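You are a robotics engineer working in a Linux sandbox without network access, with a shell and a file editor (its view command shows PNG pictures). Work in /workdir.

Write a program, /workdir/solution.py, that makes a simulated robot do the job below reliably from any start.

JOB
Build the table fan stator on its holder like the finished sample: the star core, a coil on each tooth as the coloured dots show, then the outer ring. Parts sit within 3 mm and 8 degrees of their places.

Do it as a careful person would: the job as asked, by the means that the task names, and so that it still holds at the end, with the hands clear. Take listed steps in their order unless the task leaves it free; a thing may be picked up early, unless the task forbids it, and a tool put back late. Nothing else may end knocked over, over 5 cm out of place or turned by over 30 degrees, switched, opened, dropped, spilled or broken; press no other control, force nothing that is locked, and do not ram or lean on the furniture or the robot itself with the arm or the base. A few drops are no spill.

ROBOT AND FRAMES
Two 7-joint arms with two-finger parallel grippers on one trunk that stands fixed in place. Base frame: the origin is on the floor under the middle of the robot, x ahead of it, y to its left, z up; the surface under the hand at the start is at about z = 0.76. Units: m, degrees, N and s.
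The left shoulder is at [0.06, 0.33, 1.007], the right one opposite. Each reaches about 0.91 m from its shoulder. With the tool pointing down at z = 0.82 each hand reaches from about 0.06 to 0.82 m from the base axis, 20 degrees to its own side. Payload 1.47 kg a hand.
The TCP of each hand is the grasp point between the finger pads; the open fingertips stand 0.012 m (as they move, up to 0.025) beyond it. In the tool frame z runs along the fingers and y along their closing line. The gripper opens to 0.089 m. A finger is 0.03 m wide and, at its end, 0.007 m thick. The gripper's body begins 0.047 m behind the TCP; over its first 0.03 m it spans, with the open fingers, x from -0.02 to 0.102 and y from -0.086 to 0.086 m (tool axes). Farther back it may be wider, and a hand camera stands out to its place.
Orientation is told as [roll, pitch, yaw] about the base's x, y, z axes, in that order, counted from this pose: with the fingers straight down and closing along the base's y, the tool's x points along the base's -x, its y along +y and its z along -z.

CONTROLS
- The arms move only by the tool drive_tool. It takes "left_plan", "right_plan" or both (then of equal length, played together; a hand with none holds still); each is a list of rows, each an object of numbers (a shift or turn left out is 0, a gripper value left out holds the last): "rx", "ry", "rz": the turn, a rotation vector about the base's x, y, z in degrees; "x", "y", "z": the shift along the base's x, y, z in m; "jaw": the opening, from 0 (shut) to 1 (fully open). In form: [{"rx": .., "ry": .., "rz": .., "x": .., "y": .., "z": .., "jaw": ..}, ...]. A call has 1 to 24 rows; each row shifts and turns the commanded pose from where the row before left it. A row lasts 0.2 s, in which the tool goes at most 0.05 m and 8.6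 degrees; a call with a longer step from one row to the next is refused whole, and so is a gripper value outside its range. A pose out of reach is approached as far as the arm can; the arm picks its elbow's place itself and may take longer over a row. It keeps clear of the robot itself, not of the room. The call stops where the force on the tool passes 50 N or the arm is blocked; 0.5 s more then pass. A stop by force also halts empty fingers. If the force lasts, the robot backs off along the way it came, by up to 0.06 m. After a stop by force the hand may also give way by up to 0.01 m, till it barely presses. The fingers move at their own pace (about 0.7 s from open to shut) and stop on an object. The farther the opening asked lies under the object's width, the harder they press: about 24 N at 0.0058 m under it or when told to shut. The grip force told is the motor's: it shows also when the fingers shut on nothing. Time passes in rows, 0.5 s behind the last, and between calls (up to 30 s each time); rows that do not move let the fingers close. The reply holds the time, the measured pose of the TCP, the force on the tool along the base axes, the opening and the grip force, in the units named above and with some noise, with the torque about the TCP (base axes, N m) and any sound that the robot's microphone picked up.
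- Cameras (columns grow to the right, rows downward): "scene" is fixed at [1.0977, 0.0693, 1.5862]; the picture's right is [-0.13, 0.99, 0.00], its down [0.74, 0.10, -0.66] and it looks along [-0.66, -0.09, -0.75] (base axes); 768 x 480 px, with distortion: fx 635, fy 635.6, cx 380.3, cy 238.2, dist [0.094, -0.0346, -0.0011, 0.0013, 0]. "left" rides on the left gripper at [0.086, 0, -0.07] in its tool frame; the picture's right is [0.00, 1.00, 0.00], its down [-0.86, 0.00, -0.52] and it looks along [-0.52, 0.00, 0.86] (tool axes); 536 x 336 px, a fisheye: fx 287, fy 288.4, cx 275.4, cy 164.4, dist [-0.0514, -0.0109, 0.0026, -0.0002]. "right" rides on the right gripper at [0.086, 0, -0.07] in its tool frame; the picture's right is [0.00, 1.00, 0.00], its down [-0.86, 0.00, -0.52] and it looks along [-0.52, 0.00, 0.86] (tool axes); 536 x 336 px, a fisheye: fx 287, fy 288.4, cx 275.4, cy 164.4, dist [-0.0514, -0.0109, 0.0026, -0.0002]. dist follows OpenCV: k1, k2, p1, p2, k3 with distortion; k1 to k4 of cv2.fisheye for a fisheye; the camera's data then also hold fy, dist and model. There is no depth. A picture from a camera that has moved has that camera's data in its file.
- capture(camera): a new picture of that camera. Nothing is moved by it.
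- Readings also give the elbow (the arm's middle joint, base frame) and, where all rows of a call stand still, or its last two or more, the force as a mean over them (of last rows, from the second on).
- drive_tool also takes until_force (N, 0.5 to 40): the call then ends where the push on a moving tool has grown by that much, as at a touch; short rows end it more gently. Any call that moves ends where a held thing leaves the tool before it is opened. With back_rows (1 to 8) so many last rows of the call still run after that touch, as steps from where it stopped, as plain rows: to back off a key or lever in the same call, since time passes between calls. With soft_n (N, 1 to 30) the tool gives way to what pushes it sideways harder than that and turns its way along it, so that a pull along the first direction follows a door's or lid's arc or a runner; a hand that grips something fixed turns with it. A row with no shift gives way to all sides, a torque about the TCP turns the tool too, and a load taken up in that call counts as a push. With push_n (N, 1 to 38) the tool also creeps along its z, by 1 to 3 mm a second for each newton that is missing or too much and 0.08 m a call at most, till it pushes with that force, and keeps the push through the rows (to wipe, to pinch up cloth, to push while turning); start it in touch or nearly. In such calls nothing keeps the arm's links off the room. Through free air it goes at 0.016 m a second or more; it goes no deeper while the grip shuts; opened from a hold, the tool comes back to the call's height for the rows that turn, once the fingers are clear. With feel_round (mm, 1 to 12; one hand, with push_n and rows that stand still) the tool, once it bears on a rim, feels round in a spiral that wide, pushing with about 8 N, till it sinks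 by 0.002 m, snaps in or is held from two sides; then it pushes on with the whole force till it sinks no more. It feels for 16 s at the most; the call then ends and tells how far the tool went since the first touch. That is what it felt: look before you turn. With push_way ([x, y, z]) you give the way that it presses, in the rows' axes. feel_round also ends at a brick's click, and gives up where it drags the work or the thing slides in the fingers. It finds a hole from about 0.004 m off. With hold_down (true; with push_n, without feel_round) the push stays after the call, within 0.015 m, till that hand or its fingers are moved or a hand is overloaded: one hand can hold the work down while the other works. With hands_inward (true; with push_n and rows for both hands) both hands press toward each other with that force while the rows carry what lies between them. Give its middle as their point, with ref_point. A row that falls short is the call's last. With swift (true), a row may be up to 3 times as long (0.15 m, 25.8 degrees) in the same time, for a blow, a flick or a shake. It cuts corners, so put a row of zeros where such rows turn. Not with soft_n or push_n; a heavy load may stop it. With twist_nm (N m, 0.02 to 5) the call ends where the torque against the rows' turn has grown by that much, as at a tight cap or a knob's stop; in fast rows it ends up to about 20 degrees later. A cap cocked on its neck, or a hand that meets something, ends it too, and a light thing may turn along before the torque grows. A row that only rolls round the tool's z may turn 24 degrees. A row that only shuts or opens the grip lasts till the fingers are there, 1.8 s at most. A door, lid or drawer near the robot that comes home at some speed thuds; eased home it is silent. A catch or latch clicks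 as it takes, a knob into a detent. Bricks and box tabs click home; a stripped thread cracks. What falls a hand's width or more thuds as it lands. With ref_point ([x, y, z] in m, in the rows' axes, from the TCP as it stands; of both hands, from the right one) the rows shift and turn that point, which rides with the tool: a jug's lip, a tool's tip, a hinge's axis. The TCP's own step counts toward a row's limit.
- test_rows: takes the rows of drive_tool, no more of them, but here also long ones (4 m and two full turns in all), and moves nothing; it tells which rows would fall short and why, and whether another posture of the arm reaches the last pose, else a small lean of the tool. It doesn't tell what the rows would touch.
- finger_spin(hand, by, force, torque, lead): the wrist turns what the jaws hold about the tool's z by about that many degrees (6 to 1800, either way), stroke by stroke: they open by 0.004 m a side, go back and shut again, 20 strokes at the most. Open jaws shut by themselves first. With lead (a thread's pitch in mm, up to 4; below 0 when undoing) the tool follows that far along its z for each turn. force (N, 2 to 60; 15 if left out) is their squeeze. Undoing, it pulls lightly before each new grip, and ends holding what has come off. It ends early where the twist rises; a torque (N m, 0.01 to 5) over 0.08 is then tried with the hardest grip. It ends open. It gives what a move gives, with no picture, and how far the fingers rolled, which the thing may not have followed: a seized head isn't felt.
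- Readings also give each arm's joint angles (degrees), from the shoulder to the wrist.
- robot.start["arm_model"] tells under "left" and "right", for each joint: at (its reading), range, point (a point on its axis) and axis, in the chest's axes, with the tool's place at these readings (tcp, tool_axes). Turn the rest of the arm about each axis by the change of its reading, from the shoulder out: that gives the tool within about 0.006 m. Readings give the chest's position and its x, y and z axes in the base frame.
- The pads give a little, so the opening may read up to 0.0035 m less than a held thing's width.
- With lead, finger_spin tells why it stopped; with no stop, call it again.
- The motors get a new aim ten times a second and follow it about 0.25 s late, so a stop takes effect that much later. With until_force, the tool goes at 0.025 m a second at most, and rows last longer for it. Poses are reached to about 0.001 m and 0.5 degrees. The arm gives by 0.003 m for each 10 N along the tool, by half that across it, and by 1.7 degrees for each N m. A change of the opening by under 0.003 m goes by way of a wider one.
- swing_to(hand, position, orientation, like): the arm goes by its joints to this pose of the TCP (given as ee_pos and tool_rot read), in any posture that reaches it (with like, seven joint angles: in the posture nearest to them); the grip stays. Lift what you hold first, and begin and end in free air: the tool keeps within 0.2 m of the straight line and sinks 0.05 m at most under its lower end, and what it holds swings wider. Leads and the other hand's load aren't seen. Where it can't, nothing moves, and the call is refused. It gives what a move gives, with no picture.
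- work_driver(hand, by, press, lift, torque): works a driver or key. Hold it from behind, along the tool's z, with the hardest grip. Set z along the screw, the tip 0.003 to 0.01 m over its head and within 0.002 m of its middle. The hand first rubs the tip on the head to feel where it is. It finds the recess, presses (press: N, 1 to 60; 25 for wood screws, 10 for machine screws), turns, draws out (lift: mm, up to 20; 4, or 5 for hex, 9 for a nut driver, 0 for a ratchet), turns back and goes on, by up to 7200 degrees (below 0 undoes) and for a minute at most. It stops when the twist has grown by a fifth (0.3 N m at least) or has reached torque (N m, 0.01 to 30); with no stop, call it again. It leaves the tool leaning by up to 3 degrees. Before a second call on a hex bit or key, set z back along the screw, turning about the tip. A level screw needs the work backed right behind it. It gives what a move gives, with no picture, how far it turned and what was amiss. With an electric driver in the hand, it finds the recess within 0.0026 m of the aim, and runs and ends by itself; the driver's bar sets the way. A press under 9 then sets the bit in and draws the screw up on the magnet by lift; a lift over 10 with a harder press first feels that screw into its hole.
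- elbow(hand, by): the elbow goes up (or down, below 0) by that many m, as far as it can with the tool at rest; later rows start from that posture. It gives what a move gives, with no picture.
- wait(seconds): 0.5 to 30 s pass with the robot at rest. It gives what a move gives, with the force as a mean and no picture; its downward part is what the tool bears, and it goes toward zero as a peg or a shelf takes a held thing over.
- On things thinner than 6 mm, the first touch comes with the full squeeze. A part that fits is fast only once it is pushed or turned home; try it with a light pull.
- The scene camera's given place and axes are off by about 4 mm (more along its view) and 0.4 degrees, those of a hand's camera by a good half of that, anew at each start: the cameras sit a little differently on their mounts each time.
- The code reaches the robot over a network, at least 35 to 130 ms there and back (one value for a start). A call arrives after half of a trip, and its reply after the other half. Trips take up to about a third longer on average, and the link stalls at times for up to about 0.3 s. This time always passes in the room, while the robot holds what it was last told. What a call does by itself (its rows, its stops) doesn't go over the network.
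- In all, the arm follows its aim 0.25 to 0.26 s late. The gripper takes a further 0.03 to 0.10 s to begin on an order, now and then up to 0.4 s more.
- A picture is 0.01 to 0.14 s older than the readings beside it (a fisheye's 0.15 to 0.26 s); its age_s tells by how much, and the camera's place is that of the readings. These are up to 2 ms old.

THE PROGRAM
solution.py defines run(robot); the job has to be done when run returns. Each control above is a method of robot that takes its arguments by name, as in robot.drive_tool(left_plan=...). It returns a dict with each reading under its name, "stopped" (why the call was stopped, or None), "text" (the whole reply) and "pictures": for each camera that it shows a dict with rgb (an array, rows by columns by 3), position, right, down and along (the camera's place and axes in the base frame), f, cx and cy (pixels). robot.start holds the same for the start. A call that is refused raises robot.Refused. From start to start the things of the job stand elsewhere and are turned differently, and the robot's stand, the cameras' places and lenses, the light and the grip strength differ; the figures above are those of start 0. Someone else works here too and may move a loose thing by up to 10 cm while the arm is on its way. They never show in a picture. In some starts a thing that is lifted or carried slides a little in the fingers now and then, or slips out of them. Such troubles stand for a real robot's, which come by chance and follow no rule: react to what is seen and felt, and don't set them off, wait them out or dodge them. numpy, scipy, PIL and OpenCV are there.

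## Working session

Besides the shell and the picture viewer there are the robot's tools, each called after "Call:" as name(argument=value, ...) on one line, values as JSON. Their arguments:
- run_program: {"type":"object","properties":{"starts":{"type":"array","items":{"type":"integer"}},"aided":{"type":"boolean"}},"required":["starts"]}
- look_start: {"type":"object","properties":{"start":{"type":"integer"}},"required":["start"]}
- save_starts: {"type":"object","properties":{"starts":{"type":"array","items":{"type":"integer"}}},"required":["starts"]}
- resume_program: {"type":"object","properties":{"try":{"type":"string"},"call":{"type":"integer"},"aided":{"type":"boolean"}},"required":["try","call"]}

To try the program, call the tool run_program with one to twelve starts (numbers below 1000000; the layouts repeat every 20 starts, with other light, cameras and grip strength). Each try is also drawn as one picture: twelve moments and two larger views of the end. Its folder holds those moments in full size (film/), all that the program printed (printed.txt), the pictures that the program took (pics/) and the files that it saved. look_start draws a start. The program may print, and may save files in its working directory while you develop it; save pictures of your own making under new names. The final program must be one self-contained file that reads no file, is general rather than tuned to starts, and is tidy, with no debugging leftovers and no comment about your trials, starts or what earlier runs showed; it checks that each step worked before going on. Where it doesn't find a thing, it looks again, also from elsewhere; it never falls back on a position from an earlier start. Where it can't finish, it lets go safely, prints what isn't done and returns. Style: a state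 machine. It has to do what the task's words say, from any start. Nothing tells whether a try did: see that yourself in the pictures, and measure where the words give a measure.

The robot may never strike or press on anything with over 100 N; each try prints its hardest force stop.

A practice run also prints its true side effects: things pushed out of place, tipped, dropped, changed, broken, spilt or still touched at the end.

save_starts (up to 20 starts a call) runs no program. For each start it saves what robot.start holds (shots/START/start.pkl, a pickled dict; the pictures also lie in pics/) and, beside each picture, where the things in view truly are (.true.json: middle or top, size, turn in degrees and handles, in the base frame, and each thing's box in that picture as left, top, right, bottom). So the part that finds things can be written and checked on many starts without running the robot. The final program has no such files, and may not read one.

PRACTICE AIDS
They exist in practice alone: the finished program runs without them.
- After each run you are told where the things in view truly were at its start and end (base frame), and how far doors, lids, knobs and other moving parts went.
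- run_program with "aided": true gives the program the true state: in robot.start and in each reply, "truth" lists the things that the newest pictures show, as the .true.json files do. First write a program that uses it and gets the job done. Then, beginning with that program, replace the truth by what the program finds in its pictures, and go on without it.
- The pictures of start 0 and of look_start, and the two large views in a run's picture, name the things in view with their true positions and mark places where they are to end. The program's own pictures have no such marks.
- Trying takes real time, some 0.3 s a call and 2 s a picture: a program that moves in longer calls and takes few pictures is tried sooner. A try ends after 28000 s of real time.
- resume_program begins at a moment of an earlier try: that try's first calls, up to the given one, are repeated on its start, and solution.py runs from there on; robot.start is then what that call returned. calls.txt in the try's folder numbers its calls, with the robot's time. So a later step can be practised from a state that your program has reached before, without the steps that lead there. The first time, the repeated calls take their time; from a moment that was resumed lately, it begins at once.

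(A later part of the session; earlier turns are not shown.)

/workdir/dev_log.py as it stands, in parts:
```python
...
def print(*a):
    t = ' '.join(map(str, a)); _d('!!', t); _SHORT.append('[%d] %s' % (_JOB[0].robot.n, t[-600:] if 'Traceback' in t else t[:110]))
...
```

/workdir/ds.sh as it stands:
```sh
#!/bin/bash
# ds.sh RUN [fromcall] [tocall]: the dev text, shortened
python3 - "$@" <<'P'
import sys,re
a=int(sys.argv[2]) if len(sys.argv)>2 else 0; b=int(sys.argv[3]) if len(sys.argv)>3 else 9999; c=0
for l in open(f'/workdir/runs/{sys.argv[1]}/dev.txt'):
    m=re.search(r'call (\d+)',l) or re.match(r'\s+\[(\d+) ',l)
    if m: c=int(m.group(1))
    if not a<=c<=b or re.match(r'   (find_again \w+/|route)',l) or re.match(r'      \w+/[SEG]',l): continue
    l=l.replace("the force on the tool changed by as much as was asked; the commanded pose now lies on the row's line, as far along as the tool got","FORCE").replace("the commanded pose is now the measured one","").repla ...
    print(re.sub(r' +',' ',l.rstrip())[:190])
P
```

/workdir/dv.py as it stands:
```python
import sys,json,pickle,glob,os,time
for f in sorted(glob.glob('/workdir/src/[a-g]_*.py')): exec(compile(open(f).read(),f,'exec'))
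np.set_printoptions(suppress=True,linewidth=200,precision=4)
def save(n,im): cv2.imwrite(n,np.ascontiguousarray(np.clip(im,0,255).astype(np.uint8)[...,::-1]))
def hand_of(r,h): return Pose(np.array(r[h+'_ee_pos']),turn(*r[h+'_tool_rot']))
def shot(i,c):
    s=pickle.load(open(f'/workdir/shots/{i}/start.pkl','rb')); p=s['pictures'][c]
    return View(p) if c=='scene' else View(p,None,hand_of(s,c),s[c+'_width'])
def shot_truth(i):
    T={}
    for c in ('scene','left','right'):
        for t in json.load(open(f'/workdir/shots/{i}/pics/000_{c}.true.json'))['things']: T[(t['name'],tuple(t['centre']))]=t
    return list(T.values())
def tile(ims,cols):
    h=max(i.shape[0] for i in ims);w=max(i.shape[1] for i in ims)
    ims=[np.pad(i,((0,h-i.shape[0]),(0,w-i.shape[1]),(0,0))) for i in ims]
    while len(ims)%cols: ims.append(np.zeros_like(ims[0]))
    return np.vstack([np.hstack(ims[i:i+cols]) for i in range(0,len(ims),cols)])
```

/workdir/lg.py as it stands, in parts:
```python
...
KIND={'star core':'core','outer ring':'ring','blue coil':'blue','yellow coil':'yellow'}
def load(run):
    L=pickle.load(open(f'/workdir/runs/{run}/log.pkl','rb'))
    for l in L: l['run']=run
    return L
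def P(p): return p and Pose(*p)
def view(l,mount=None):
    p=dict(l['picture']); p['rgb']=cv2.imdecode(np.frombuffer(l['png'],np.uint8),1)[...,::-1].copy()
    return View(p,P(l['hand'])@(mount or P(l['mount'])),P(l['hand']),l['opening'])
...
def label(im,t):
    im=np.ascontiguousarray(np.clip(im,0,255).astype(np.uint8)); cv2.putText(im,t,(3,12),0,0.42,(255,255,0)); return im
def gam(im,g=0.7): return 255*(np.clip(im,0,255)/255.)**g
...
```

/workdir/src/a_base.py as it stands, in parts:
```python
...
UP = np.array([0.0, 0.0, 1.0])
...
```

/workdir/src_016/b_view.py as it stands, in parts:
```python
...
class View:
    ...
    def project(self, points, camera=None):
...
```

Call:
run_program(starts=[41,44,51,53], aided=true)

```text
start 41: the program ran to its end; ended at 1624 s after 996 calls; force stops 0; side effects: none; picture: runs/017_start41/film.png
truly, at the start (base frame, m): star core middle [0.586, 0.181, 0.77], turned -102.0 degrees; blue coil middle [0.461, -0.121, 0.776], turned 60.0 degrees; blue coil middle [0.459, 0.123, 0.776], turned -73.0 degrees; blue coil middle [0.484, 0.04, 0.776], turned -8.0 degrees; blue coil middle [0.474, -0.015, 0.776], turned 95.0 degrees; yellow coil middle [0.592, -0.289, 0.776], turned -114.0 degrees; yellow coil middle [0.516, -0.309, 0.776], turned 118.0 degrees; yellow coil middle [0.501, -0.057, 0.776], turned 146.0 degrees; yellow coil middle [0.667, -0.09, 0.776], turned 166.0 degrees; outer ring middle [0.62, -0.185, 0.77], turned -81.0 degrees; oil can middle [0.755, -0.29, 0.853], turned 110.0 degrees; finished sample stator middle [0.624, 0.325, 0.79], turned -90.0 degrees
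truly, at the end (base frame, m): star core middle [0.589, 0.0, 0.786], turned -135.0 degrees; blue coil middle [0.589, -0.043, 0.787], turned 91.0 degrees; blue coil middle [0.589, 0.044, 0.786], turned -90.0 degrees; blue coil middle [0.547, 0.001, 0.787], turned 0.0 degrees; blue coil middle [0.633, 0.0, 0.786], turned -177.0 degrees; yellow coil middle [0.619, -0.03, 0.786], turned -45.0 degrees; yellow coil middle [0.62, 0.031, 0.786], turned -135.0 degrees; yellow coil middle [0.559, -0.03, 0.786], turned 45.0 degrees; yellow coil middle [0.559, 0.031, 0.786], turned 135.0 degrees; outer ring middle [0.592, 0.002, 0.799], turned -88.0 degrees; finished sample stator middle [0.624, 0.325, 0.79], turned -90.0 degrees
[913] press_home
[929] press_home
[945] press_home
[961] press_home
[977] press_home
[996] Not seated: the outer ring
real 2888 s, cpu 160 s, robot 1624 s, 996 calls, 203 looks

start 44: the program ran to its end; ended at 979 s after 683 calls; force stops 0; side effects: none; picture: runs/017_start44/film.png
truly, at the start (base frame, m): star core middle [0.48, 0.209, 0.77], turned 108.0 degrees; blue coil middle [0.352, -0.084, 0.776], turned -57.0 degrees; blue coil middle [0.334, 0.123, 0.776], turned -150.0 degrees; blue coil middle [0.341, -0.042, 0.776], turned -113.0 degrees; blue coil middle [0.361, 0.269, 0.776], turned -111.0 degrees; yellow coil middle [0.304, 0.015, 0.776], turned -100.0 degrees; yellow coil middle [0.34, -0.168, 0.776], turned 141.0 degrees; yellow coil middle [0.491, -0.278, 0.776], turned -128.0 degrees; yellow coil middle [0.324, 0.075, 0.776], turned -115.0 degrees; outer ring middle [0.473, -0.138, 0.77], turned -95.0 degrees; finished sample stator middle [0.474, 0.375, 0.79], turned -90.0 degrees; oil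 can middle [0.605, -0.24, 0.853], turned 110.0 degrees; parts tray middle [0.65, 0.35, 0.772], turned 90.0 degrees; plastic tub middle [0.7, 0.14, 0.803], turned 90.0 degrees; rewound fan stator middle [0.75, -0.1, 0.837], turned 160.0 degrees; rewound fan bottom cover middle [0.75, -0.1, 0.778], turned 160.0 degrees
truly, at the end (base frame, m): star core middle [0.44, 0.051, 0.786], turned 90.0 degrees; blue coil middle [0.44, 0.008, 0.786], turned 90.0 degrees; blue coil middle [0.483, 0.051, 0.786], turned 179.0 degrees; blue coil middle [0.397, 0.05, 0.786], turned 0.0 degrees; blue coil middle [0.44, 0.093, 0.786], turned -89.0 degrees; yellow coil middle [0.409, 0.081, 0.786], turned -45.0 degrees; yellow coil middle [0.41, 0.02, 0.786], turned -134.0 degrees; yellow coil middle [0.471, 0.02, 0.786], turned -44.0 degrees; yellow coil middle [0.47, 0.082, 0.786], turned -134.0 degrees; outer ring middle [0.439, 0.051, 0.786], turned -90.0 degrees; finished sample stator middle [0.474, 0.375, 0.79], turned -90.0 degrees; parts tray middle [0.65, 0.35, 0.772], turned 90.0 degrees
[510] carry: DROP coil in
[535] stand_coil
[592] nudge_coil
[601] SHIFT ring [-88.  33.   0.]
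[622] carry: DROP ring off
[683] The stator is built.
real 1795 s, cpu 79 s, robot 979 s, 683 calls, 133 looks

start 51: the program ran to its end; ended at 1082 s after 698 calls; force stops 0; side effects: none; picture: runs/017_start51/film.png
truly, at the start (base frame, m): star core middle [0.594, 0.034, 0.77], turned -27.0 degrees; blue coil middle [0.4, 0.23, 0.776], turned -105.0 degrees; blue coil middle [0.578, -0.138, 0.776], turned 13.0 degrees; blue coil middle [0.484, 0.06, 0.776], turned -163.0 degrees; blue coil middle [0.392, 0.108, 0.776], turned -140.0 degrees; yellow coil middle [0.409, -0.154, 0.776], turned -30.0 degrees; yellow coil middle [0.355, -0.121, 0.776], turned -60.0 degrees; yellow coil middle [0.456, -0.411, 0.776], turned 116.0 degrees; yellow coil middle [0.388, 0.068, 0.776], turned 74.0 degrees; outer ring middle [0.478, -0.265, 0.77], turned 157.0 degrees; oil can middle [0.655, -0.34, 0.853], turned 110.0 degrees; finished sample stator middle [0.524, 0.275, 0.79], turned -90.0 degrees
truly, at the end (base frame, m): star core middle [0.49, -0.051, 0.786], turned -45.0 degrees; blue coil middle [0.533, -0.051, 0.786], turned -180.0 degrees; blue coil middle [0.49, -0.093, 0.786], turned 90.0 degrees; blue coil middle [0.49, -0.008, 0.786], turned 90.0 degrees; blue coil middle [0.447, -0.051, 0.786], turned -180.0 degrees; yellow coil middle [0.459, -0.081, 0.786], turned 45.0 degrees; yellow coil middle [0.459, -0.02, 0.786], turned 135.0 degrees; yellow coil middle [0.52, -0.081, 0.786], turned 135.0 degrees; yellow coil middle [0.521, -0.019, 0.786], turned -135.0 degrees; outer ring middle [0.49, -0.051, 0.786], turned -180.0 degrees; finished sample stator middle [0.524, 0.275, 0.79], turned -90.0 degrees; oil can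 middle [0.655, -0.34, 0.853], turned 110.0 degrees; grey fan top cover middle [0.708, 0.772, 0.833], turned 130.0 degrees; grey fan stator middle [0.708, 0.772, 0.853], turned 130.0 degrees
[542] carry: DROP coil in
[566] stand_coil
[619] nudge_coil
[627] SHIFT ring [-81. -52.   0.]
[648] carry: DROP ring off
[698] The stator is built.
real 1946 s, cpu 76 s, robot 1082 s, 698 calls, 128 looks

start 53: the program ran to its end; ended at 1065 s after 699 calls; force stops 0; side effects: none; picture: runs/017_start53/film.png
truly, at the start (base frame, m): star core middle [0.499, 0.183, 0.77], turned 85.0 degrees; blue coil middle [0.328, 0.005, 0.776], turned 38.0 degrees; blue coil middle [0.413, 0.179, 0.776], turned 162.0 degrees; blue coil middle [0.352, -0.06, 0.776], turned -74.0 degrees; blue coil middle [0.369, 0.1, 0.776], turned -69.0 degrees; yellow coil middle [0.394, -0.114, 0.776], turned -149.0 degrees; yellow coil middle [0.529, 0.089, 0.776], turned 75.0 degrees; yellow coil middle [0.459, -0.124, 0.776], turned 85.0 degrees; yellow coil middle [0.388, -0.35, 0.776], turned -7.0 degrees; outer ring middle [0.465, -0.232, 0.77], turned -88.0 degrees; finished sample stator middle [0.474, 0.325, 0.79], turned -90.0 degrees; parts tray middle [0.65, 0.3, 0.772], turned 90.0 degrees; oil can middle [0.605, -0.29, 0.853], turned 110.0 degrees; plastic tub middle [0.7, 0.09, 0.803], turned 90.0 degrees
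truly, at the end (base frame, m): star core middle [0.44, 0.0, 0.786], turned 45.0 degrees; blue coil middle [0.44, -0.043, 0.786], turned 90.0 degrees; blue coil middle [0.44, 0.043, 0.786], turned 89.0 degrees; blue coil middle [0.397, -0.001, 0.786], turned 0.0 degrees; blue coil middle [0.483, 0.0, 0.786], turned 0.0 degrees; yellow coil middle [0.471, 0.031, 0.786], turned -135.0 degrees; yellow coil middle [0.409, 0.031, 0.786], turned -45.0 degrees; yellow coil middle [0.471, -0.03, 0.786], turned -45.0 degrees; yellow coil middle [0.41, -0.03, 0.786], turned 45.0 degrees; outer ring middle [0.44, 0.0, 0.786], turned -45.0 degrees; finished sample stator middle [0.474, 0.325, 0.79], turned -90.0 degrees; oil can middle [0.605, -0.29, 0.853], turned 110.0 degrees; parts tray middle [0.65, 0.3, 0.772], turned 90.0 degrees
[609] nudge_coil
[617] nudge_coil
[625] SHIFT ring [-26. -88.   0.]
[630] search
[648] carry: DROP ring off
[699] The stator is built.
real 1932 s, cpu 85 s, robot 1065 s, 699 calls, 136 looks
```

```bash
cd /workdir && ./ds.sh 017_start41 640 830 | cut -c1-190; for s in 41 44 51 53; do echo == $s; grep -h -A1 "drag_coil\|SHIFT\|DROP coil" runs/017_start$s/dev.txt | grep -v "^--$\|recover" | cut -c1-150 | head -0; grep -c . runs/017_start$s/dev.txt; done
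```

```text
-- stand_coil call 652 t=999
 [654 drive_tool 1001.7s stand_coil] stopped in row 8 (right hand): FORCE [] [0.1, 0.7, -0.8]
-- examine call 656 t=1004 yellow/G [ -98.8 -200.5 17. ] yaw 45 tilt 0 <err [-100.6 88.9 1. ] yaw -21, tt 0>
 examine_coil yellow/S [ -99.3 -199.9 16. ] yaw 46 tilt 1 <err [-0.1 -0.5 -0. ] yaw 1, tt 0> share 0.53
-- move call 669 t=1022 right yellow/E [ -99.3 -199.9 16. ] yaw 46 tilt 1 <err [-0.1 -0.5 -0. ] yaw 1, tt 0> tooth 7 cost 1.0 grasp [-11. 0. -29.] gyaw 0 pick tilt 1 cpu 0.0
!! carry: DROP coil in
-- recover call 685 t=1048
-- examine call 686 t=1049 yellow/G [ 15. -83.2 67.2] yaw -45 tilt 30 <err [ 45.2 -51.7 41.2] yaw 90, tt 0>
 examine_coil yellow/S [ 47.3 -47.7 27.6] yaw -46 tilt 34 <err [-0.5 -0.3 -0.4] yaw 0, tt 34> share 0.66
-- move call 698 t=1066 right yellow/E [ 47.3 -47.7 27.6] yaw -46 tilt 34 <err [-0.5 -0.3 -0.4] yaw 0, tt 34> tooth None cost 0.7 grasp [ 0. 0. -25.] gyaw -180 pick tilt 0 cpu 1.1
-- stand_coil call 711 t=1084
 [713 drive_tool 1087.2s stand_coil] stopped in row 8 (right hand): FORCE [] [1.1, 0.5, 0.5]
-- examine call 715 t=1089 yellow/G [ -75.4 -124. 16.9] yaw -90 tilt 12 <err [-45.3 -92.6 -9.1] yaw 45, tt 0>
 examine_coil yellow/S [ -75.5 -127.9 16.7] yaw -90 tilt 2 <err [-0.3 -0.5 0.7] yaw -0, tt 0> share 0.49
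-- move call 728 t=1107 right yellow/E [ -75.5 -127.9 16.7] yaw -90 tilt 2 <err [-0.3 -0.5 0.7] yaw -0, tt 0> tooth 7 cost 0.7 grasp [-11. 0. -29.] gyaw 0 pick tilt 2 cpu 0.0
 fit_coil land_coil [-1.5 -0. 1.4] rot [ 0. -0.2 -0. ] share 0.77 across 0.4 w 0.0232 yellow/S [ 44.7 -43.7 70.1] yaw -45 tilt 0 <err [-0.2 0.7 0.1] yaw 1, tt 2>
 [747 drive_tool 1131.6s land_coil] stopped in row 8 (right hand): FORCE [] [-0.7, 0.7, -0.1]
 fit_coil push_coil [-0.2 0.4 0. ] rot [ 0. 0. -0.3] share 0.79
-- check_coils call 756 t=1141
 fit_coil check_coils [1.1 0.4 0. ] rot [0. 0. 0.6] share 0.59
 fit_coil check_coils [0.5 0.4 0. ] rot [ 0. 0. -0.] share 0.66
 fit_coil check_coils [ 1.7 -0.2 0. ] rot [ 0. 0. -0.2] share 0.52
 fit_coil check_coils [ 1.3 -0.3 0. ] rot [ 0. 0. -0.1] share 0.65
 fit_coil check_coils [ 1.5 -1. 0. ] rot [ 0. 0. -0.7] share 0.56
 fit_coil check_coils [ 1.3 -1.2 0. ] rot [ 0. 0. -0.7] share 0.75
 fit_coil check_coils [ 1.2 -1.1 0. ] rot [0. 0. 0.1] share 0.67
 fit_coil check_coils [-0.3 0.6 0. ] rot [0. 0. 0.] share 0.75
-- move call 769 t=1159 right ring/S [ 30.2 -185.2 10. ] yaw 9 tilt 0 <err [0.4 0.2 0. ] yaw 0, tt 0> tooth None cost 1.4 grasp [ 0. 56. -21.] gyaw 0 pick tilt 0 cpu 0.2
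!! SHIFT ring [-57. -24. 0.]
 find_again None
-- move call 773 t=1169 right ring/S [ 29.4 -185.5 10. ] yaw 10 tilt 0 <err [-0.5 -0.1 0. ] yaw 1, tt 0> tooth None cost 1.4 grasp [ 0. 56. -21.] gyaw 0 pick tilt 0 cpu 0.2
 [785 drive_tool 1183.7s grasp] stopped in row 11 (right hand): the held thing left the tool; ['stopped in row 11 (right hand): the held thing left the tool; '] [0.6, -0.2, -0.2]
!! carry: the part slipped out of the fingers
-- recover call 785 t=1184
-- examine call 787 t=1186 ring/G [ 11.2 -77.6 49.7] yaw -97 tilt 0 <err [-18.7 107.8 39.7] yaw -16, tt 0>
 examine_outline ring/S [ 6.9 -120.4 16. ] yaw 6 tilt 5 <err [0. 0.1 0. ] yaw -0, tt 5> share 0.72
-- check_coils call 799 t=1204
 fit_coil check_coils [1.2 0.4 0. ] rot [0. 0. 0.3] share 0.61
 fit_coil check_coils [0.6 0.3 0. ] rot [0. 0. 0.5] share 0.67
 fit_coil check_coils [ 1.7 -0.3 0. ] rot [ 0. 0. -0.6] share 0.52
 fit_coil check_coils [ 1.3 -0.3 0. ] rot [ 0. 0. -0.5] share 0.65
 fit_coil check_coils [ 1.4 -0.8 0. ] rot [ 0. 0. -0.6] share 0.57
 fit_coil check_coils [ 1.2 -1.1 0. ] rot [ 0. 0. -0.6] share 0.75
 fit_coil check_coils [-0.3 -1.1 0. ] rot [ 0. 0. -0.3] share 0.68
 fit_coil check_coils [-0.2 0.5 0. ] rot [0. 0. 0.4] share 0.75
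-- move call 811 t=1222 right ring/E [ 6.9 -120.4 16. ] yaw 6 tilt 5 <err [0. 0.1 0. ] yaw -0, tt 5> tooth None cost 0.4 grasp [ 0. -56. -21.] gyaw 0 pick tilt 5 cpu 0.1
-- lower_on call 826 t=1245
 fit_outline [-0.6 0.5 -1.1] rot [1.1 0.2 0.1] share 0.81 w 0.0080 ring/S [-1. -1.4 61.3] yaw -270 tilt 1 <err [-0.8 -0. 0.3] yaw 0, tt 1>
 measure_grip SLID
 fit_outline [-0.1 0. 0.1] rot [ 0.1 0. -0. ] share 0.76 w 0.0080 ring/S [-0.7 -1.3 64. ] yaw 90 tilt 0 <err [-0.6 0.2 1. ] yaw -0, tt 0>
== 41
315
== 44
222
== 51
231
== 53
246
```

View /workdir/runs/017_start41/film.png

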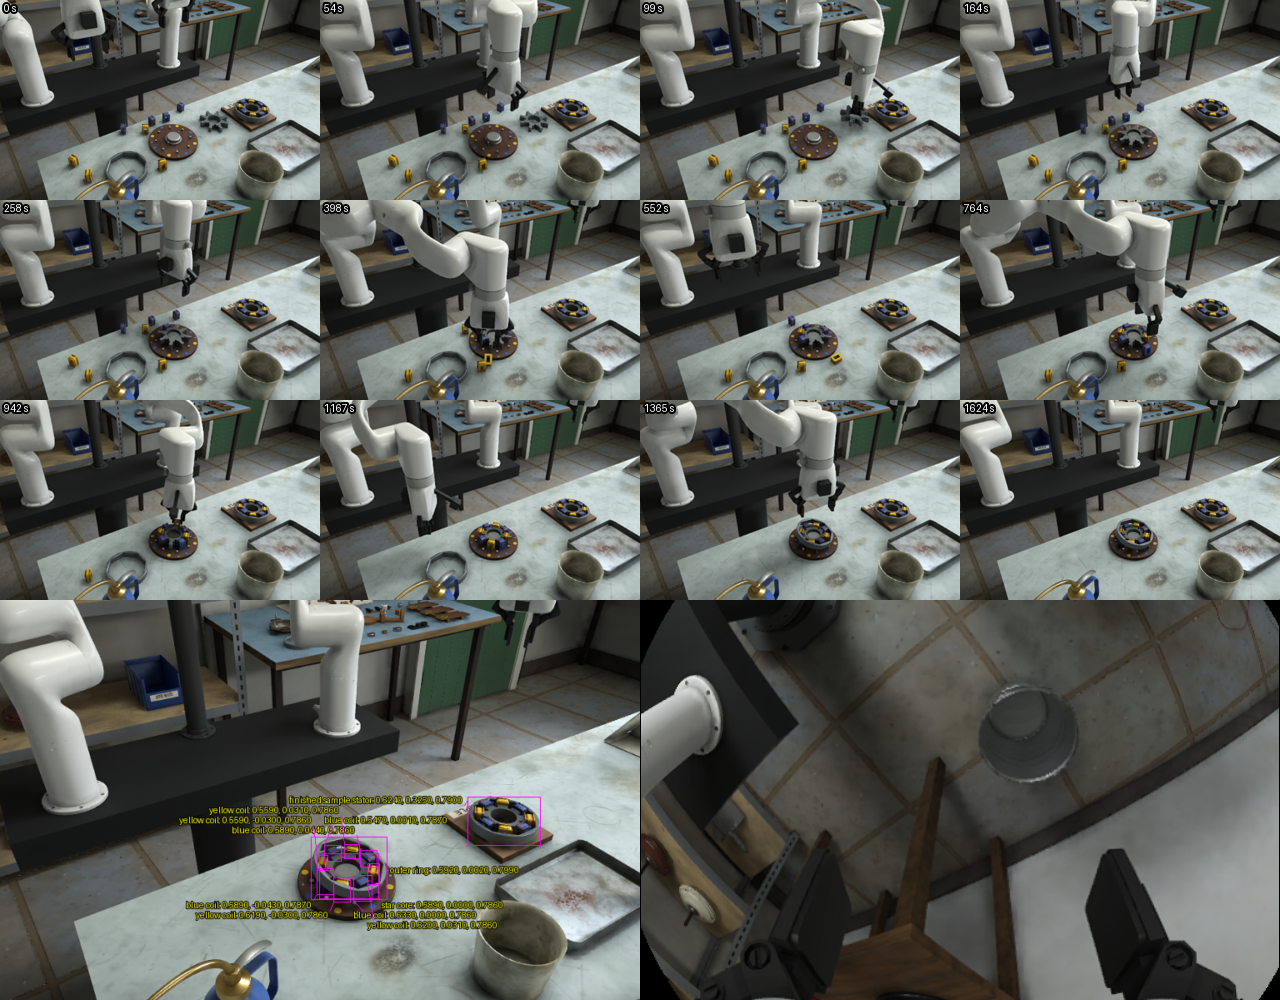

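```bash
cd /workdir && ./ds.sh 017_start41 826 900 | cut -c1-190; awk '$1>=824 && $1<=872' runs/017_start41/trace.txt | grep -v examine | cut -c1-170; python3 - <<'E'
from lg import *
L=load('017_start41')
S=[l for l in L if 826<=l['call']<=852]
for l in S[:3]:
    print(l['call'],l['tag'],[(t['name'][:6],((np.array(t['centre'])-P(l['holder']).point)*1000).round(),t['yaw'],t['tilt']) for t in l['truth'] if t['name'] in KIND])
def crop(l):
    v=view(l); c=v.project(P(l['holder']).point+0.02*UP); x,y=int(c[0]),int(c[1]); im=np.pad(gam(v.rgb),((200,200),(200,200),(0,0)))[y+200-110:y+200+110,x+200-130:x+200+130]
    return label(cv2.resize(im,None,fx=2,fy=2,interpolation=cv2.INTER_CUBIC),f"{l['call']} {l['tag']}")
save('v/a.png',tile([crop(l) for l in S[:6]],3))
E
```

```text
-- lower_on call 826 t=1245
 fit_outline [-0.6 0.5 -1.1] rot [1.1 0.2 0.1] share 0.81 w 0.0080 ring/S [-1. -1.4 61.3] yaw -270 tilt 1 <err [-0.8 -0. 0.3] yaw 0, tt 1>
 measure_grip SLID
 fit_outline [-0.1 0. 0.1] rot [ 0.1 0. -0. ] share 0.76 w 0.0080 ring/S [-0.7 -1.3 64. ] yaw 90 tilt 0 <err [-0.6 0.2 1. ] yaw -0, tt 0>
 [835 drive_tool 1252.4s lower_on] stopped in row 6 (right hand): FORCE [] [-0.6, -1.2, -2.2]
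-- examine call 837 t=1254 ring/G [ 1.1 1.8 53.3] yaw -270 tilt 0 <err [ 1.2 3.2 -9.7] yaw 0, tt 0>
 examine_outline ring/S [ 1.3 2.6 39.9] yaw 2 tilt 14 <err [0.4 0.1 0.9] yaw 0, tt 13> share 0.74
-- press_home call 850 t=1272 ring/E [ 1.3 2.6 39.9] yaw 2 tilt 14 <err [0.4 0.1 0.9] yaw 0, tt 13>
 [852 drive_tool 1285.8s press_home] stopped in row 12 (right hand): FORCE [] [-1.0, -0.4, 2.0]
-- examine call 853 t=1287 ring/G [ 1.3 2.6 39.9] yaw 2 tilt 14 <err [0.4 0.1 0.9] yaw 0, tt 13>
 examine_outline ring/S [ 1.3 2.7 39.8] yaw 2 tilt 14 <err [ 0.5 0.1 -0.2] yaw -0, tt 13> share 0.75
-- press_home call 865 t=1304 ring/E [ 1.3 2.7 39.8] yaw 2 tilt 14 <err [ 0.5 0.1 -0.2] yaw -0, tt 13>
 [868 drive_tool 1323.0s press_home] stopped in row 12 (right hand): FORCE [] [0.4, -0.1, 2.4]
-- examine call 869 t=1324 ring/G [ 1.3 2.7 39.8] yaw 2 tilt 14 <err [ 0.5 0.1 -0.2] yaw -0, tt 13>
 examine_outline ring/S [ 1.4 2.6 39.7] yaw 2 tilt 14 <err [-0.5 0. -0.3] yaw -0, tt 13> share 0.75
-- press_home call 881 t=1341 ring/E [ 1.4 2.6 39.7] yaw 2 tilt 14 <err [-0.5 0. -0.3] yaw -0, tt 13>
 [884 drive_tool 1361.7s press_home] stopped in row 12 (right hand): FORCE [] [-0.5, -0.2, 0.9]
-- examine call 885 t=1363 ring/G [ 1.4 2.6 39.7] yaw 2 tilt 14 <err [-0.5 0. -0.3] yaw -0, tt 13>
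 examine_outline ring/S [ 1.5 2.5 39.9] yaw 2 tilt 14 <err [-0.4 0.9 0.9] yaw 0, tt 13> share 0.74
-- press_home call 897 t=1380 ring/E [ 1.5 2.5 39.9] yaw 2 tilt 14 <err [-0.4 0.9 0.9] yaw 0, tt 13>
 [900 drive_tool 1400.8s press_home] stopped in row 12 (right hand): FORCE [] [0.4, 0.5, 0.6]
824 grasp r drive n=1 d=[0 0 0] jaw=0.0 -> [ -50.  -128.1   37. ] [-0.6, -5.5, 95.4] w 0.0080 F [0.6, 0.4, 0.7] 
825 carry r drive n=4 d=[ 0.   0.  49.3] jaw=None -> [ -48.5 -127.6   87. ] [-0.2, -5.5, 95.4] w 0.0080 F [0.1, -0.1, -3.8] 
826 carry r drive n=6 d=[ -7.4 127.2   2.5] jaw=None -> [-57.2  -3.   86.9] [-0.1, 0.0, 90.1] w 0.0080 F [0.1, 0.1, -4.0] 
827 lower_on r drive n=1 d=[ 0.2  0.8 -3.1] jaw=None -> [-57.1  -1.3  83.6] [-0.1, 0.0, 90.1] w 0.0080 F [0.2, 0.5, -3.7] 
828 lower_on r wait n=0 d=[0 0 0] jaw=[] -> [-57.1  -1.2  83.8] [-0.1, 0.0, 90.1] w 0.0080 F [0.0, 0.4, -3.3] 
830 lower_on r drive n=1 d=[0.2 1.  0.5] jaw=None -> [-56.8  -0.5  85.9] [-1.1, -0.4, 89.7] w 0.0080 F [-0.4, -0.3, -4.5] 
831 lower_on r wait n=0 d=[0 0 0] jaw=[] -> [-57.2  -0.6  85.4] [-1.1, -0.4, 89.6] w 0.0080 F [-0.3, 0.2, -4.0] 
833 lower_on r drive n=1 d=[ 0.1  0.3 -7.5] jaw=None -> [-56.7  -0.4  78.3] [-1.1, -0.4, 89.6] w 0.0080 F [-0.2, 0.4, -3.4] 
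834 lower_on r drive n=1 d=[0.1 0.6 0. ] jaw=None -> [-56.1   0.6  77.9] [-1.1, -0.1, 90.2] w 0.0080 F [0.9, 0.4, -3.8] 
835 lower_on r drive n=6 d=[  0.    0.  -10.3] jaw=None -> [-55.5   2.   74.7] [-1.2, 0.1, 90.2] w 0.0080 F [-0.6, -1.2, -2.2] stopped in row 6 (right hand): the force on
836 lower_on r drive n=1 d=[0 0 0] jaw=0.2137232845894263 -> [-55.    1.8  74.5] [-1.1, 0.0, 89.8] w 0.0191 F [-0.4, 0.1, 0.7] 
837 lower_on r drive n=3 d=[ 0.  0. 50.] jaw=None -> [-55.5   0.7 125.9] [-1.2, 0.0, 89.8] w 0.0191 F [-0.3, 0.2, -0.3] 
851 press_home r drive n=7 d=[-51.1 -38.4 -48.2] jaw=0.0 -> [-40.1 -40.3  97.2] [0.0, -0.3, -45.1] w 0.0000 F [-0.1, -0.4, 0.1] 
852 press_home r drive n=20 d=[  0.    0.  -38.9] jaw=None -> [-38.5 -38.4  87.1] [0.6, -0.3, -44.9] w 0.0000 F [-1.0, -0.4, 2.0] stopped in row 12 (right hand): the forc
853 press_home r drive n=3 d=[ 0.   0.  57.9] jaw=None -> [-37.6 -37.3 145.8] [0.6, -0.3, -44.9] w 0.0000 F [0.9, -0.7, -0.3] 
866 press_home r drive n=24 d=[-33.3 -39.9  -0. ] jaw=0.0 -> [-29.1 -25.2 144.6] [0.2, 0.0, -99.6] w 0.0000 F [-0.6, 0.2, -0.5] 
867 press_home r drive n=9 d=[-10.1 -12.2 -48.2] jaw=None -> [-38.1 -38.1  95.9] [0.0, 0.0, -44.3] w 0.0000 F [0.0, -0.2, -0.2] 
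868 press_home r drive n=20 d=[  0.    0.  -38.3] jaw=None -> [-37.7 -37.2  87.2] [0.5, -0.2, -44.3] w 0.0000 F [0.4, -0.1, 2.4] stopped in row 12 (right hand): the force
869 press_home r drive n=3 d=[ 0.   0.  57.8] jaw=None -> [-39.4 -38.  144.7] [-0.1, 0.2, -44.4] w 0.0000 F [-0.1, 0.2, 0.2] 
829 lower_on [('star c', array([-0.,  1., 16.]), -135.0, 0), ('blue c', array([ -1., -42.,  16.]), 90.0, 0), ('blue c', array([-0., 44., 16.]), -90.0, 0), ('blue c', array([-44.,   1.,  16.]), -1.0, 0), ('blue c', array([43.,  1., 16.]), 180.0, 0), ('yellow', array([ 30., -29.,  16.]), -45.0, 0), ('yellow', array([30., 31., 16.]), -135.0, 0), ('yellow', array([-31., -30.,  16.]), 44.0, 0), ('yellow', array([-31.,  31.,  16.]), 135.0, 0), ('outer ', array([-0., -1., 51.]), -90.0, 1)]
832 lower_on [('star c', array([-0.,  1., 16.]), -135.0, 0), ('blue c', array([ -1., -42.,  16.]), 90.0, 0), ('blue c', array([-0., 44., 16.]), -90.0, 0), ('blue c', array([-44.,   1.,  16.]), -1.0, 0), ('blue c', array([43.,  1., 16.]), 180.0, 0), ('yellow', array([ 30., -29.,  16.]), -45.0, 0), ('yellow', array([30., 31., 16.]), -135.0, 0), ('yellow', array([-31., -30.,  16.]), 44.0, 0), ('yellow', array([-31.,  31.,  16.]), 135.0, 0), ('outer ', array([-0., -1., 53.]), -90.0, 0)]
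841 examine [('star c', array([-1.,  1., 16.]), -135.0, 0), ('blue c', array([ -1., -43.,  17.]), 91.0, 3), ('blue c', array([-1., 44., 16.]), -90.0, 0), ('blue c', array([-43.,   1.,  16.]), 0.0, 1), ('blue c', array([43., -0., 16.]), -177.0, 0), ('yellow', array([ 29., -30.,  16.]), -45.0, 0), ('yellow', array([30., 31., 16.]), -135.0, 0), ('yellow', array([-31., -29.,  16.]), 45.0, 0), ('yellow', array([-31.,  31.,  16.]), 135.0, 0), ('outer ', array([ 1.,  3., 29.]), -88.0, 13)]
```

View /workdir/v/a.png

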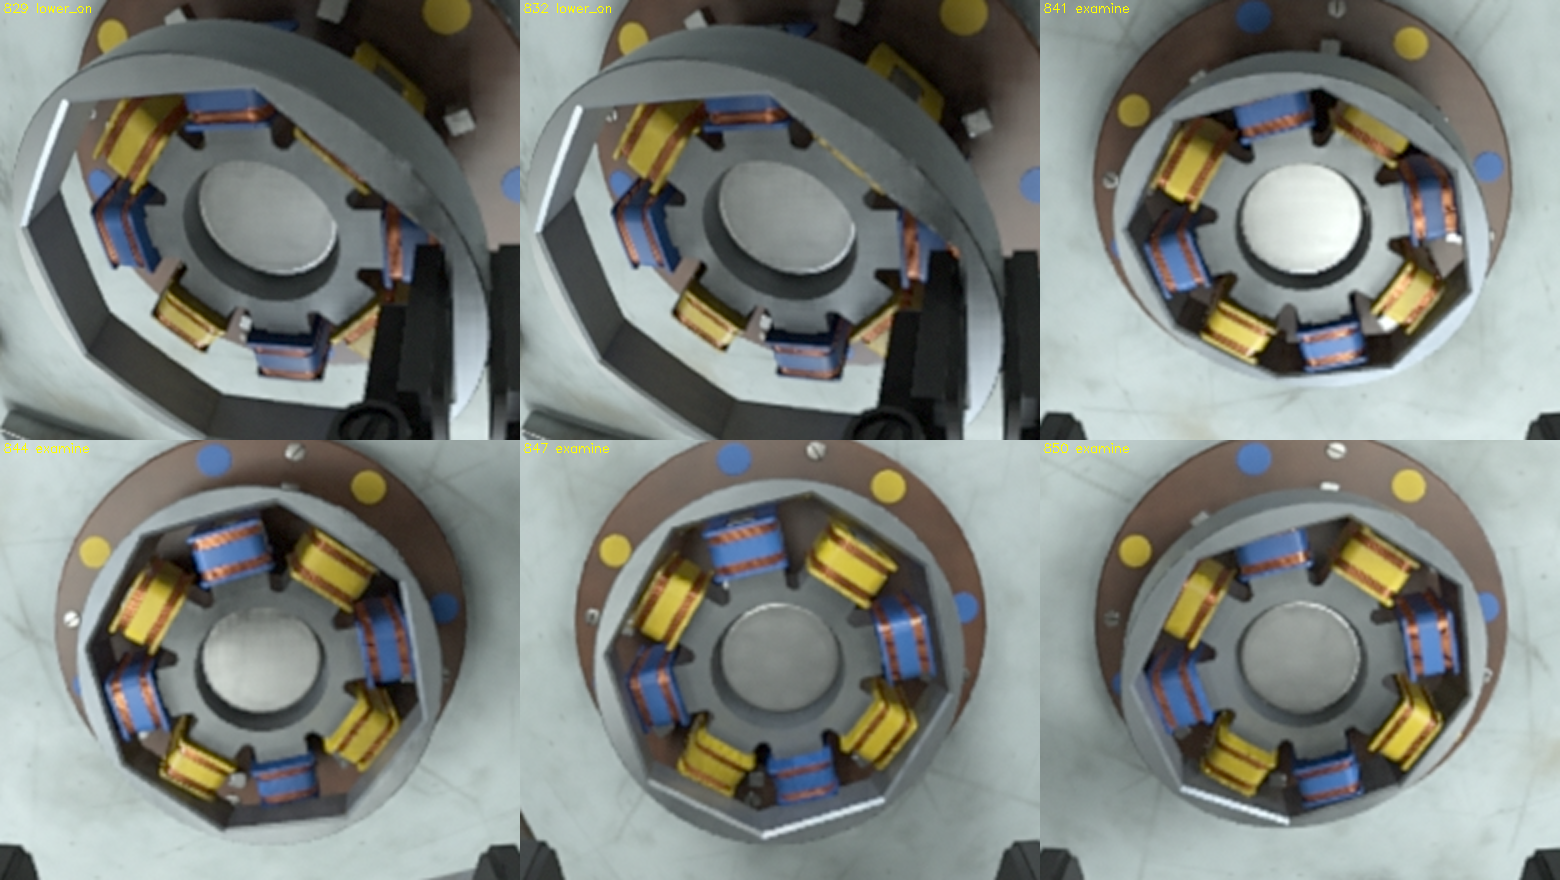

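```bash
cd /workdir && for s in 41 44 51 53; do echo == $s; ./ds.sh 017_start$s | grep -A7 "drag_coil call" | grep -v "elbow" | cut -c1-170 | head -9;  grep -h "^!!" runs/017_start$s/dev.txt | grep -v "DROP\|SHIFT" | cut -c1-120; grep -c "^-- search\|^-- ready" runs/017_start$s/dev.txt; grep -h "drag_coil" runs/017_start$s/trace.txt | tail -4 | cut -c1-170; done; grep -h "fit_coil nudge" runs/01[567]*/dev.txt
```

```text
== 41
-- drag_coil call 383 t=583 yellow/E [104.5 14.8 7.5] yaw -267 tilt 89 <err [ 0.6 -0.8 -0.5] yaw 90, tt 90>
 [386 drive_tool 597.7s drag_coil] stopped in row 16 (left hand): FORCE [] [0.2, -0.1, 1.1]
 [387 drive_tool 599.7s drag_coil] None ['left hand out of reach, approached as far as the arm can: row 7 (row 7: the arm is stretched; short by 0.002 m and 0.0 degrees)'
-- examine call 388 t=601 yellow/G [123.8 20. 7.5] yaw -267 tilt 89 <err [19.9 4.4 -0.5] yaw 90, tt 90>
 examine_coil yellow/S [117.2 19.4 7.9] yaw -267 tilt 90 <err [ 0.4 -0.2 -0.1] yaw 66, tt 90> share 0.75
-- move call 400 t=617 left yellow/E [117.2 19.4 7.9] yaw -267 tilt 90 <err [ 0.4 -0.2 -0.1] yaw 66, tt 90> tooth None cost 3.0 grasp [ 6. -0. -29.] gyaw 0 pick tilt 58 c
 [401 drive_tool 621.1s approach] None ['left hand out of reach, approached as far as the arm can: row 4 (row 4: the arm is stretched; short by 0.002 m and 4.0 degrees)']
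!! approach: the left arm fell short
!! approach: the left arm fell short
!! carry: the part slipped out of the fingers
!! Not seated: the outer ring
6
385 drag_coil l drive n=14 d=[ 11.3  -1.9 -79.3] jaw=None -> [106.   16.5  66.3] [-0.1, 0.0, 14.8] w 0.0000 F [0.5, 0.3, -0.2] 
386 drag_coil l drive n=16 d=[  0.7  -0.2 -31.2] jaw=None -> [107.6  14.9  40.1] [-0.1, -0.1, 14.9] w 0.0000 F [0.2, -0.1, 1.1] stopped in row 16 (left hand): the force o
387 drag_coil l drive n=7 d=[19.3  5.2  0. ] jaw=None -> [123.9  20.3  40.4] [-0.2, 0.0, 14.9] w 0.0000 F [0.1, -1.0, 3.4] 
388 drag_coil l drive n=5 d=[-20.3   9.6 104.6] jaw=None -> [106.8  29.  145.1] [-0.1, -0.1, 14.9] w 0.0000 F [0.9, 0.0, 0.1] 
== 44
!! The stator is built.
1
== 51
!! carry: the part slipped out of the fingers
!! land coil: the coil touched down higher than the plate should be
!! The stator is built.
4
== 53
!! carry: the part slipped out of the fingers
!! carry: the part slipped out of the fingers
!! The stator is built.
4
   fit_coil nudge_coil [-0.2 -0.   0. ] rot [ 0.   0.  -0.1] share 0.68 
   fit_coil nudge_coil [-0.5 -0.5  0. ] rot [0.  0.  0.1] share 0.73 
   fit_coil nudge_coil [-0.7  1.5  0. ] rot [ 0.   0.  -1.4] share 0.79 
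   fit_coil nudge_coil [-0.6 -0.1  0. ] rot [0.  0.  0.2] share 0.64 
   fit_coil nudge_coil [-0.7 -0.7  0. ] rot [ 0.   0.  -0.5] share 0.74 
   fit_coil nudge_coil [-0.5  0.9  0. ] rot [0. 0. 1.] share 0.68 
   fit_coil nudge_coil [-0.2 -0.7  0. ] rot [ 0.   0.  -0.2] share 0.80 
   fit_coil nudge_coil [-0.1 -1.1  0. ] rot [0.  0.  2.2] share 0.75 
   fit_coil nudge_coil [ 0.  -0.7  0. ] rot [ 0.   0.  -1.4] share 0.60 
   fit_coil nudge_coil [-0. -1.  0.] rot [ 0.  0. -1.] share 0.80 
   fit_coil nudge_coil [0.4 0.2 0. ] rot [0.  0.  1.5] share 0.78 
   fit_coil nudge_coil [ 0.9 -1.3  0. ] rot [ 0.   0.  -0.3] share 0.81 
   fit_coil nudge_coil [-0.2 -0.7  0. ] rot [ 0.   0.  -0.1] share 0.72 
   fit_coil nudge_coil [-0.3  0.   0. ] rot [0.  0.  0.7] share 0.75 
```

```bash
cd /workdir && for s in 44 51 53; do echo == $s; ./ds.sh 017_start$s 615 720 | grep -v "elbow\|check_coils" | cut -c1-170 | tail -12; done;  ./ds.sh 017_start53 | grep -A6 SHIFT | grep -v "elbow" | cut -c1-150 | head -40
```

```text
== 44
-- examine call 668 t=950 ring/G [ 0.4 0.2 47. ] yaw -180 tilt 0 <err [ 0.5 0.3 -17. ] yaw 0, tt 1>
 examine_outline ring/S [-0.5 1.2 27.1] yaw 1 tilt 1 <err [0.5 0.3 1.1] yaw 1, tt 0> share 0.74
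 fit_coil examine [0.7 1. 0. ] rot [ 0. 0. -1.3] share 0.65
 fit_coil examine [1.2 1.1 0. ] rot [0. 0. 0.1] share 0.66
 fit_coil examine [1.2 0. 0. ] rot [ 0. 0. -0.3] share 0.59
 fit_coil examine [ 1.2 -0.5 0. ] rot [ 0. 0. -1.] share 0.61
 fit_coil examine [ 0.8 -0.1 0. ] rot [0. 0. 0.4] share 0.63
 fit_coil examine [ 0.9 -0.7 0. ] rot [0. 0. 0.] share 0.72
 fit_coil examine [ 0.3 -0.1 0. ] rot [ 0. 0. -0.5] share 0.69
 fit_coil examine [0.7 0.9 0. ] rot [ 0. 0. -0.1] share 0.72
-- finish call 681 t=969
!! The stator is built.
== 51
-- examine call 683 t=1051 ring/G [-0.7 -0.1 46.2] yaw -180 tilt 0 <err [ -1.8 -0.8 -18.8] yaw -0, tt 1>
 examine_outline ring/S [ 0.3 -0.9 26.2] yaw 45 tilt 0 <err [0.2 0.5 0.2] yaw -0, tt 0> share 0.64
 fit_coil examine [ 0.8 -0.7 0. ] rot [0. 0. 0.1] share 0.62
 fit_coil examine [1. 0.2 0. ] rot [0. 0. 0.3] share 0.68
 fit_coil examine [-0.5 0. 0. ] rot [ 0. 0. -0.5] share 0.56
 fit_coil examine [0.7 0.8 0. ] rot [0. 0. 0.6] share 0.66
 fit_coil examine [0.9 0.6 0. ] rot [0. 0. 0.5] share 0.60
 fit_coil examine [1.4 0.5 0. ] rot [ 0. 0. -0.6] share 0.72
 fit_coil examine [ 1.3 -0.4 0. ] rot [ 0. 0. -0.] share 0.67
 fit_coil examine [ 1. -0. 0.] rot [0. 0. 0.5] share 0.74
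-- finish call 696 t=1072
!! The stator is built.
== 53
-- examine call 684 t=1036 ring/G [-0.3 -0.6 47.9] yaw -180 tilt 0 <err [ -0.3 -0.3 -16.1] yaw -1, tt 1>
 examine_outline ring/S [ 0.4 0.2 26.9] yaw -0 tilt 0 <err [0.4 0.5 0.9] yaw -0, tt 0> share 0.71
 fit_coil examine [ 0.7 -0.1 0. ] rot [0. 0. 0.4] share 0.64
 fit_coil examine [1.1 0.2 0. ] rot [0. 0. 0.1] share 0.69
 fit_coil examine [ 0.7 -0.5 0. ] rot [ 0. 0. -0.9] share 0.58
 fit_coil examine [ 0.9 -0.4 0. ] rot [ 0. 0. -0.3] share 0.65
 fit_coil examine [0.2 0.6 0. ] rot [0. 0. 0.1] share 0.62
 fit_coil examine [0.6 0.1 0. ] rot [ 0. 0. -0.6] share 0.72
 fit_coil examine [ 0.8 -0. 0. ] rot [0. 0. 0.3] share 0.69
 fit_coil examine [0.9 0.5 0. ] rot [0. 0. 0.3] share 0.73
-- finish call 697 t=1056
!! The stator is built.
!! SHIFT yellow [-48. -61. 0.]
 find_again None
-- search call 78 t=132 ['yellow']
 holder [0.44 0.0003 0.77 ] 0.09 sample [0.472 0.3243 0.803 ] can [ 0.59 -0.2516 0.805 ]
-- move call 83 t=144 right yellow/S [ -45.7 -114.8 16.3] yaw 33 tilt 0 <err [ 0.4 -0.5 0.3] yaw 2, tt 0> tooth 5 cost 0.2 grasp [-11. 0. -29.] gyaw 0
 fit_coil land_coil [-2.6 0. 0. ] rot [ 0. -1.9 -0. ] share 0.76 across 2.1 w 0.0230 yellow/S [-44.9 -44.7 70.4] yaw -135 tilt 0 <err [ 0.1 -0.4 3.4] 
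 measure_grip SLID
--
!! SHIFT yellow [-45. 65. 0.]
 find_again None
-- move call 377 t=568 right yellow/S [ -52.1 -349.7 16.3] yaw -8 tilt 0 <err [-0.1 0.6 0.3] yaw -1, tt 0> tooth 5 cost 0.9 grasp [-11. 0. -29.] gyaw 
 [389 drive_tool 584.6s carry] stopped in row 16 (right hand): the held thing left the tool; ['stopped in row 16 (right hand): the held thing left the
!! carry: the part slipped out of the fingers
-- recover call 389 t=585
-- examine call 390 t=586 yellow/G [-45.4 -95.2 59.6] yaw -135 tilt 0 <err [-64.4 30. 43.6] yaw -40, tt 0>
--
!! SHIFT ring [-26. -88. 0.]
 find_again None
-- search call 630 t=950 ['ring']
 holder [0.44 0.0003 0.77 ] 0.09 sample [0.472 0.3243 0.803 ] can [ 0.59 -0.2516 0.805 ]
-- move call 633 t=954 right ring/S [ 23.9 -232.2 10. ] yaw 2 tilt 0 <err [-1.1 0.1 0. ] yaw 0, tt 0> tooth None cost 1.6 grasp [ 0. 56. -21.] gyaw 0 
!! carry: DROP ring off
-- recover call 648 t=976
```

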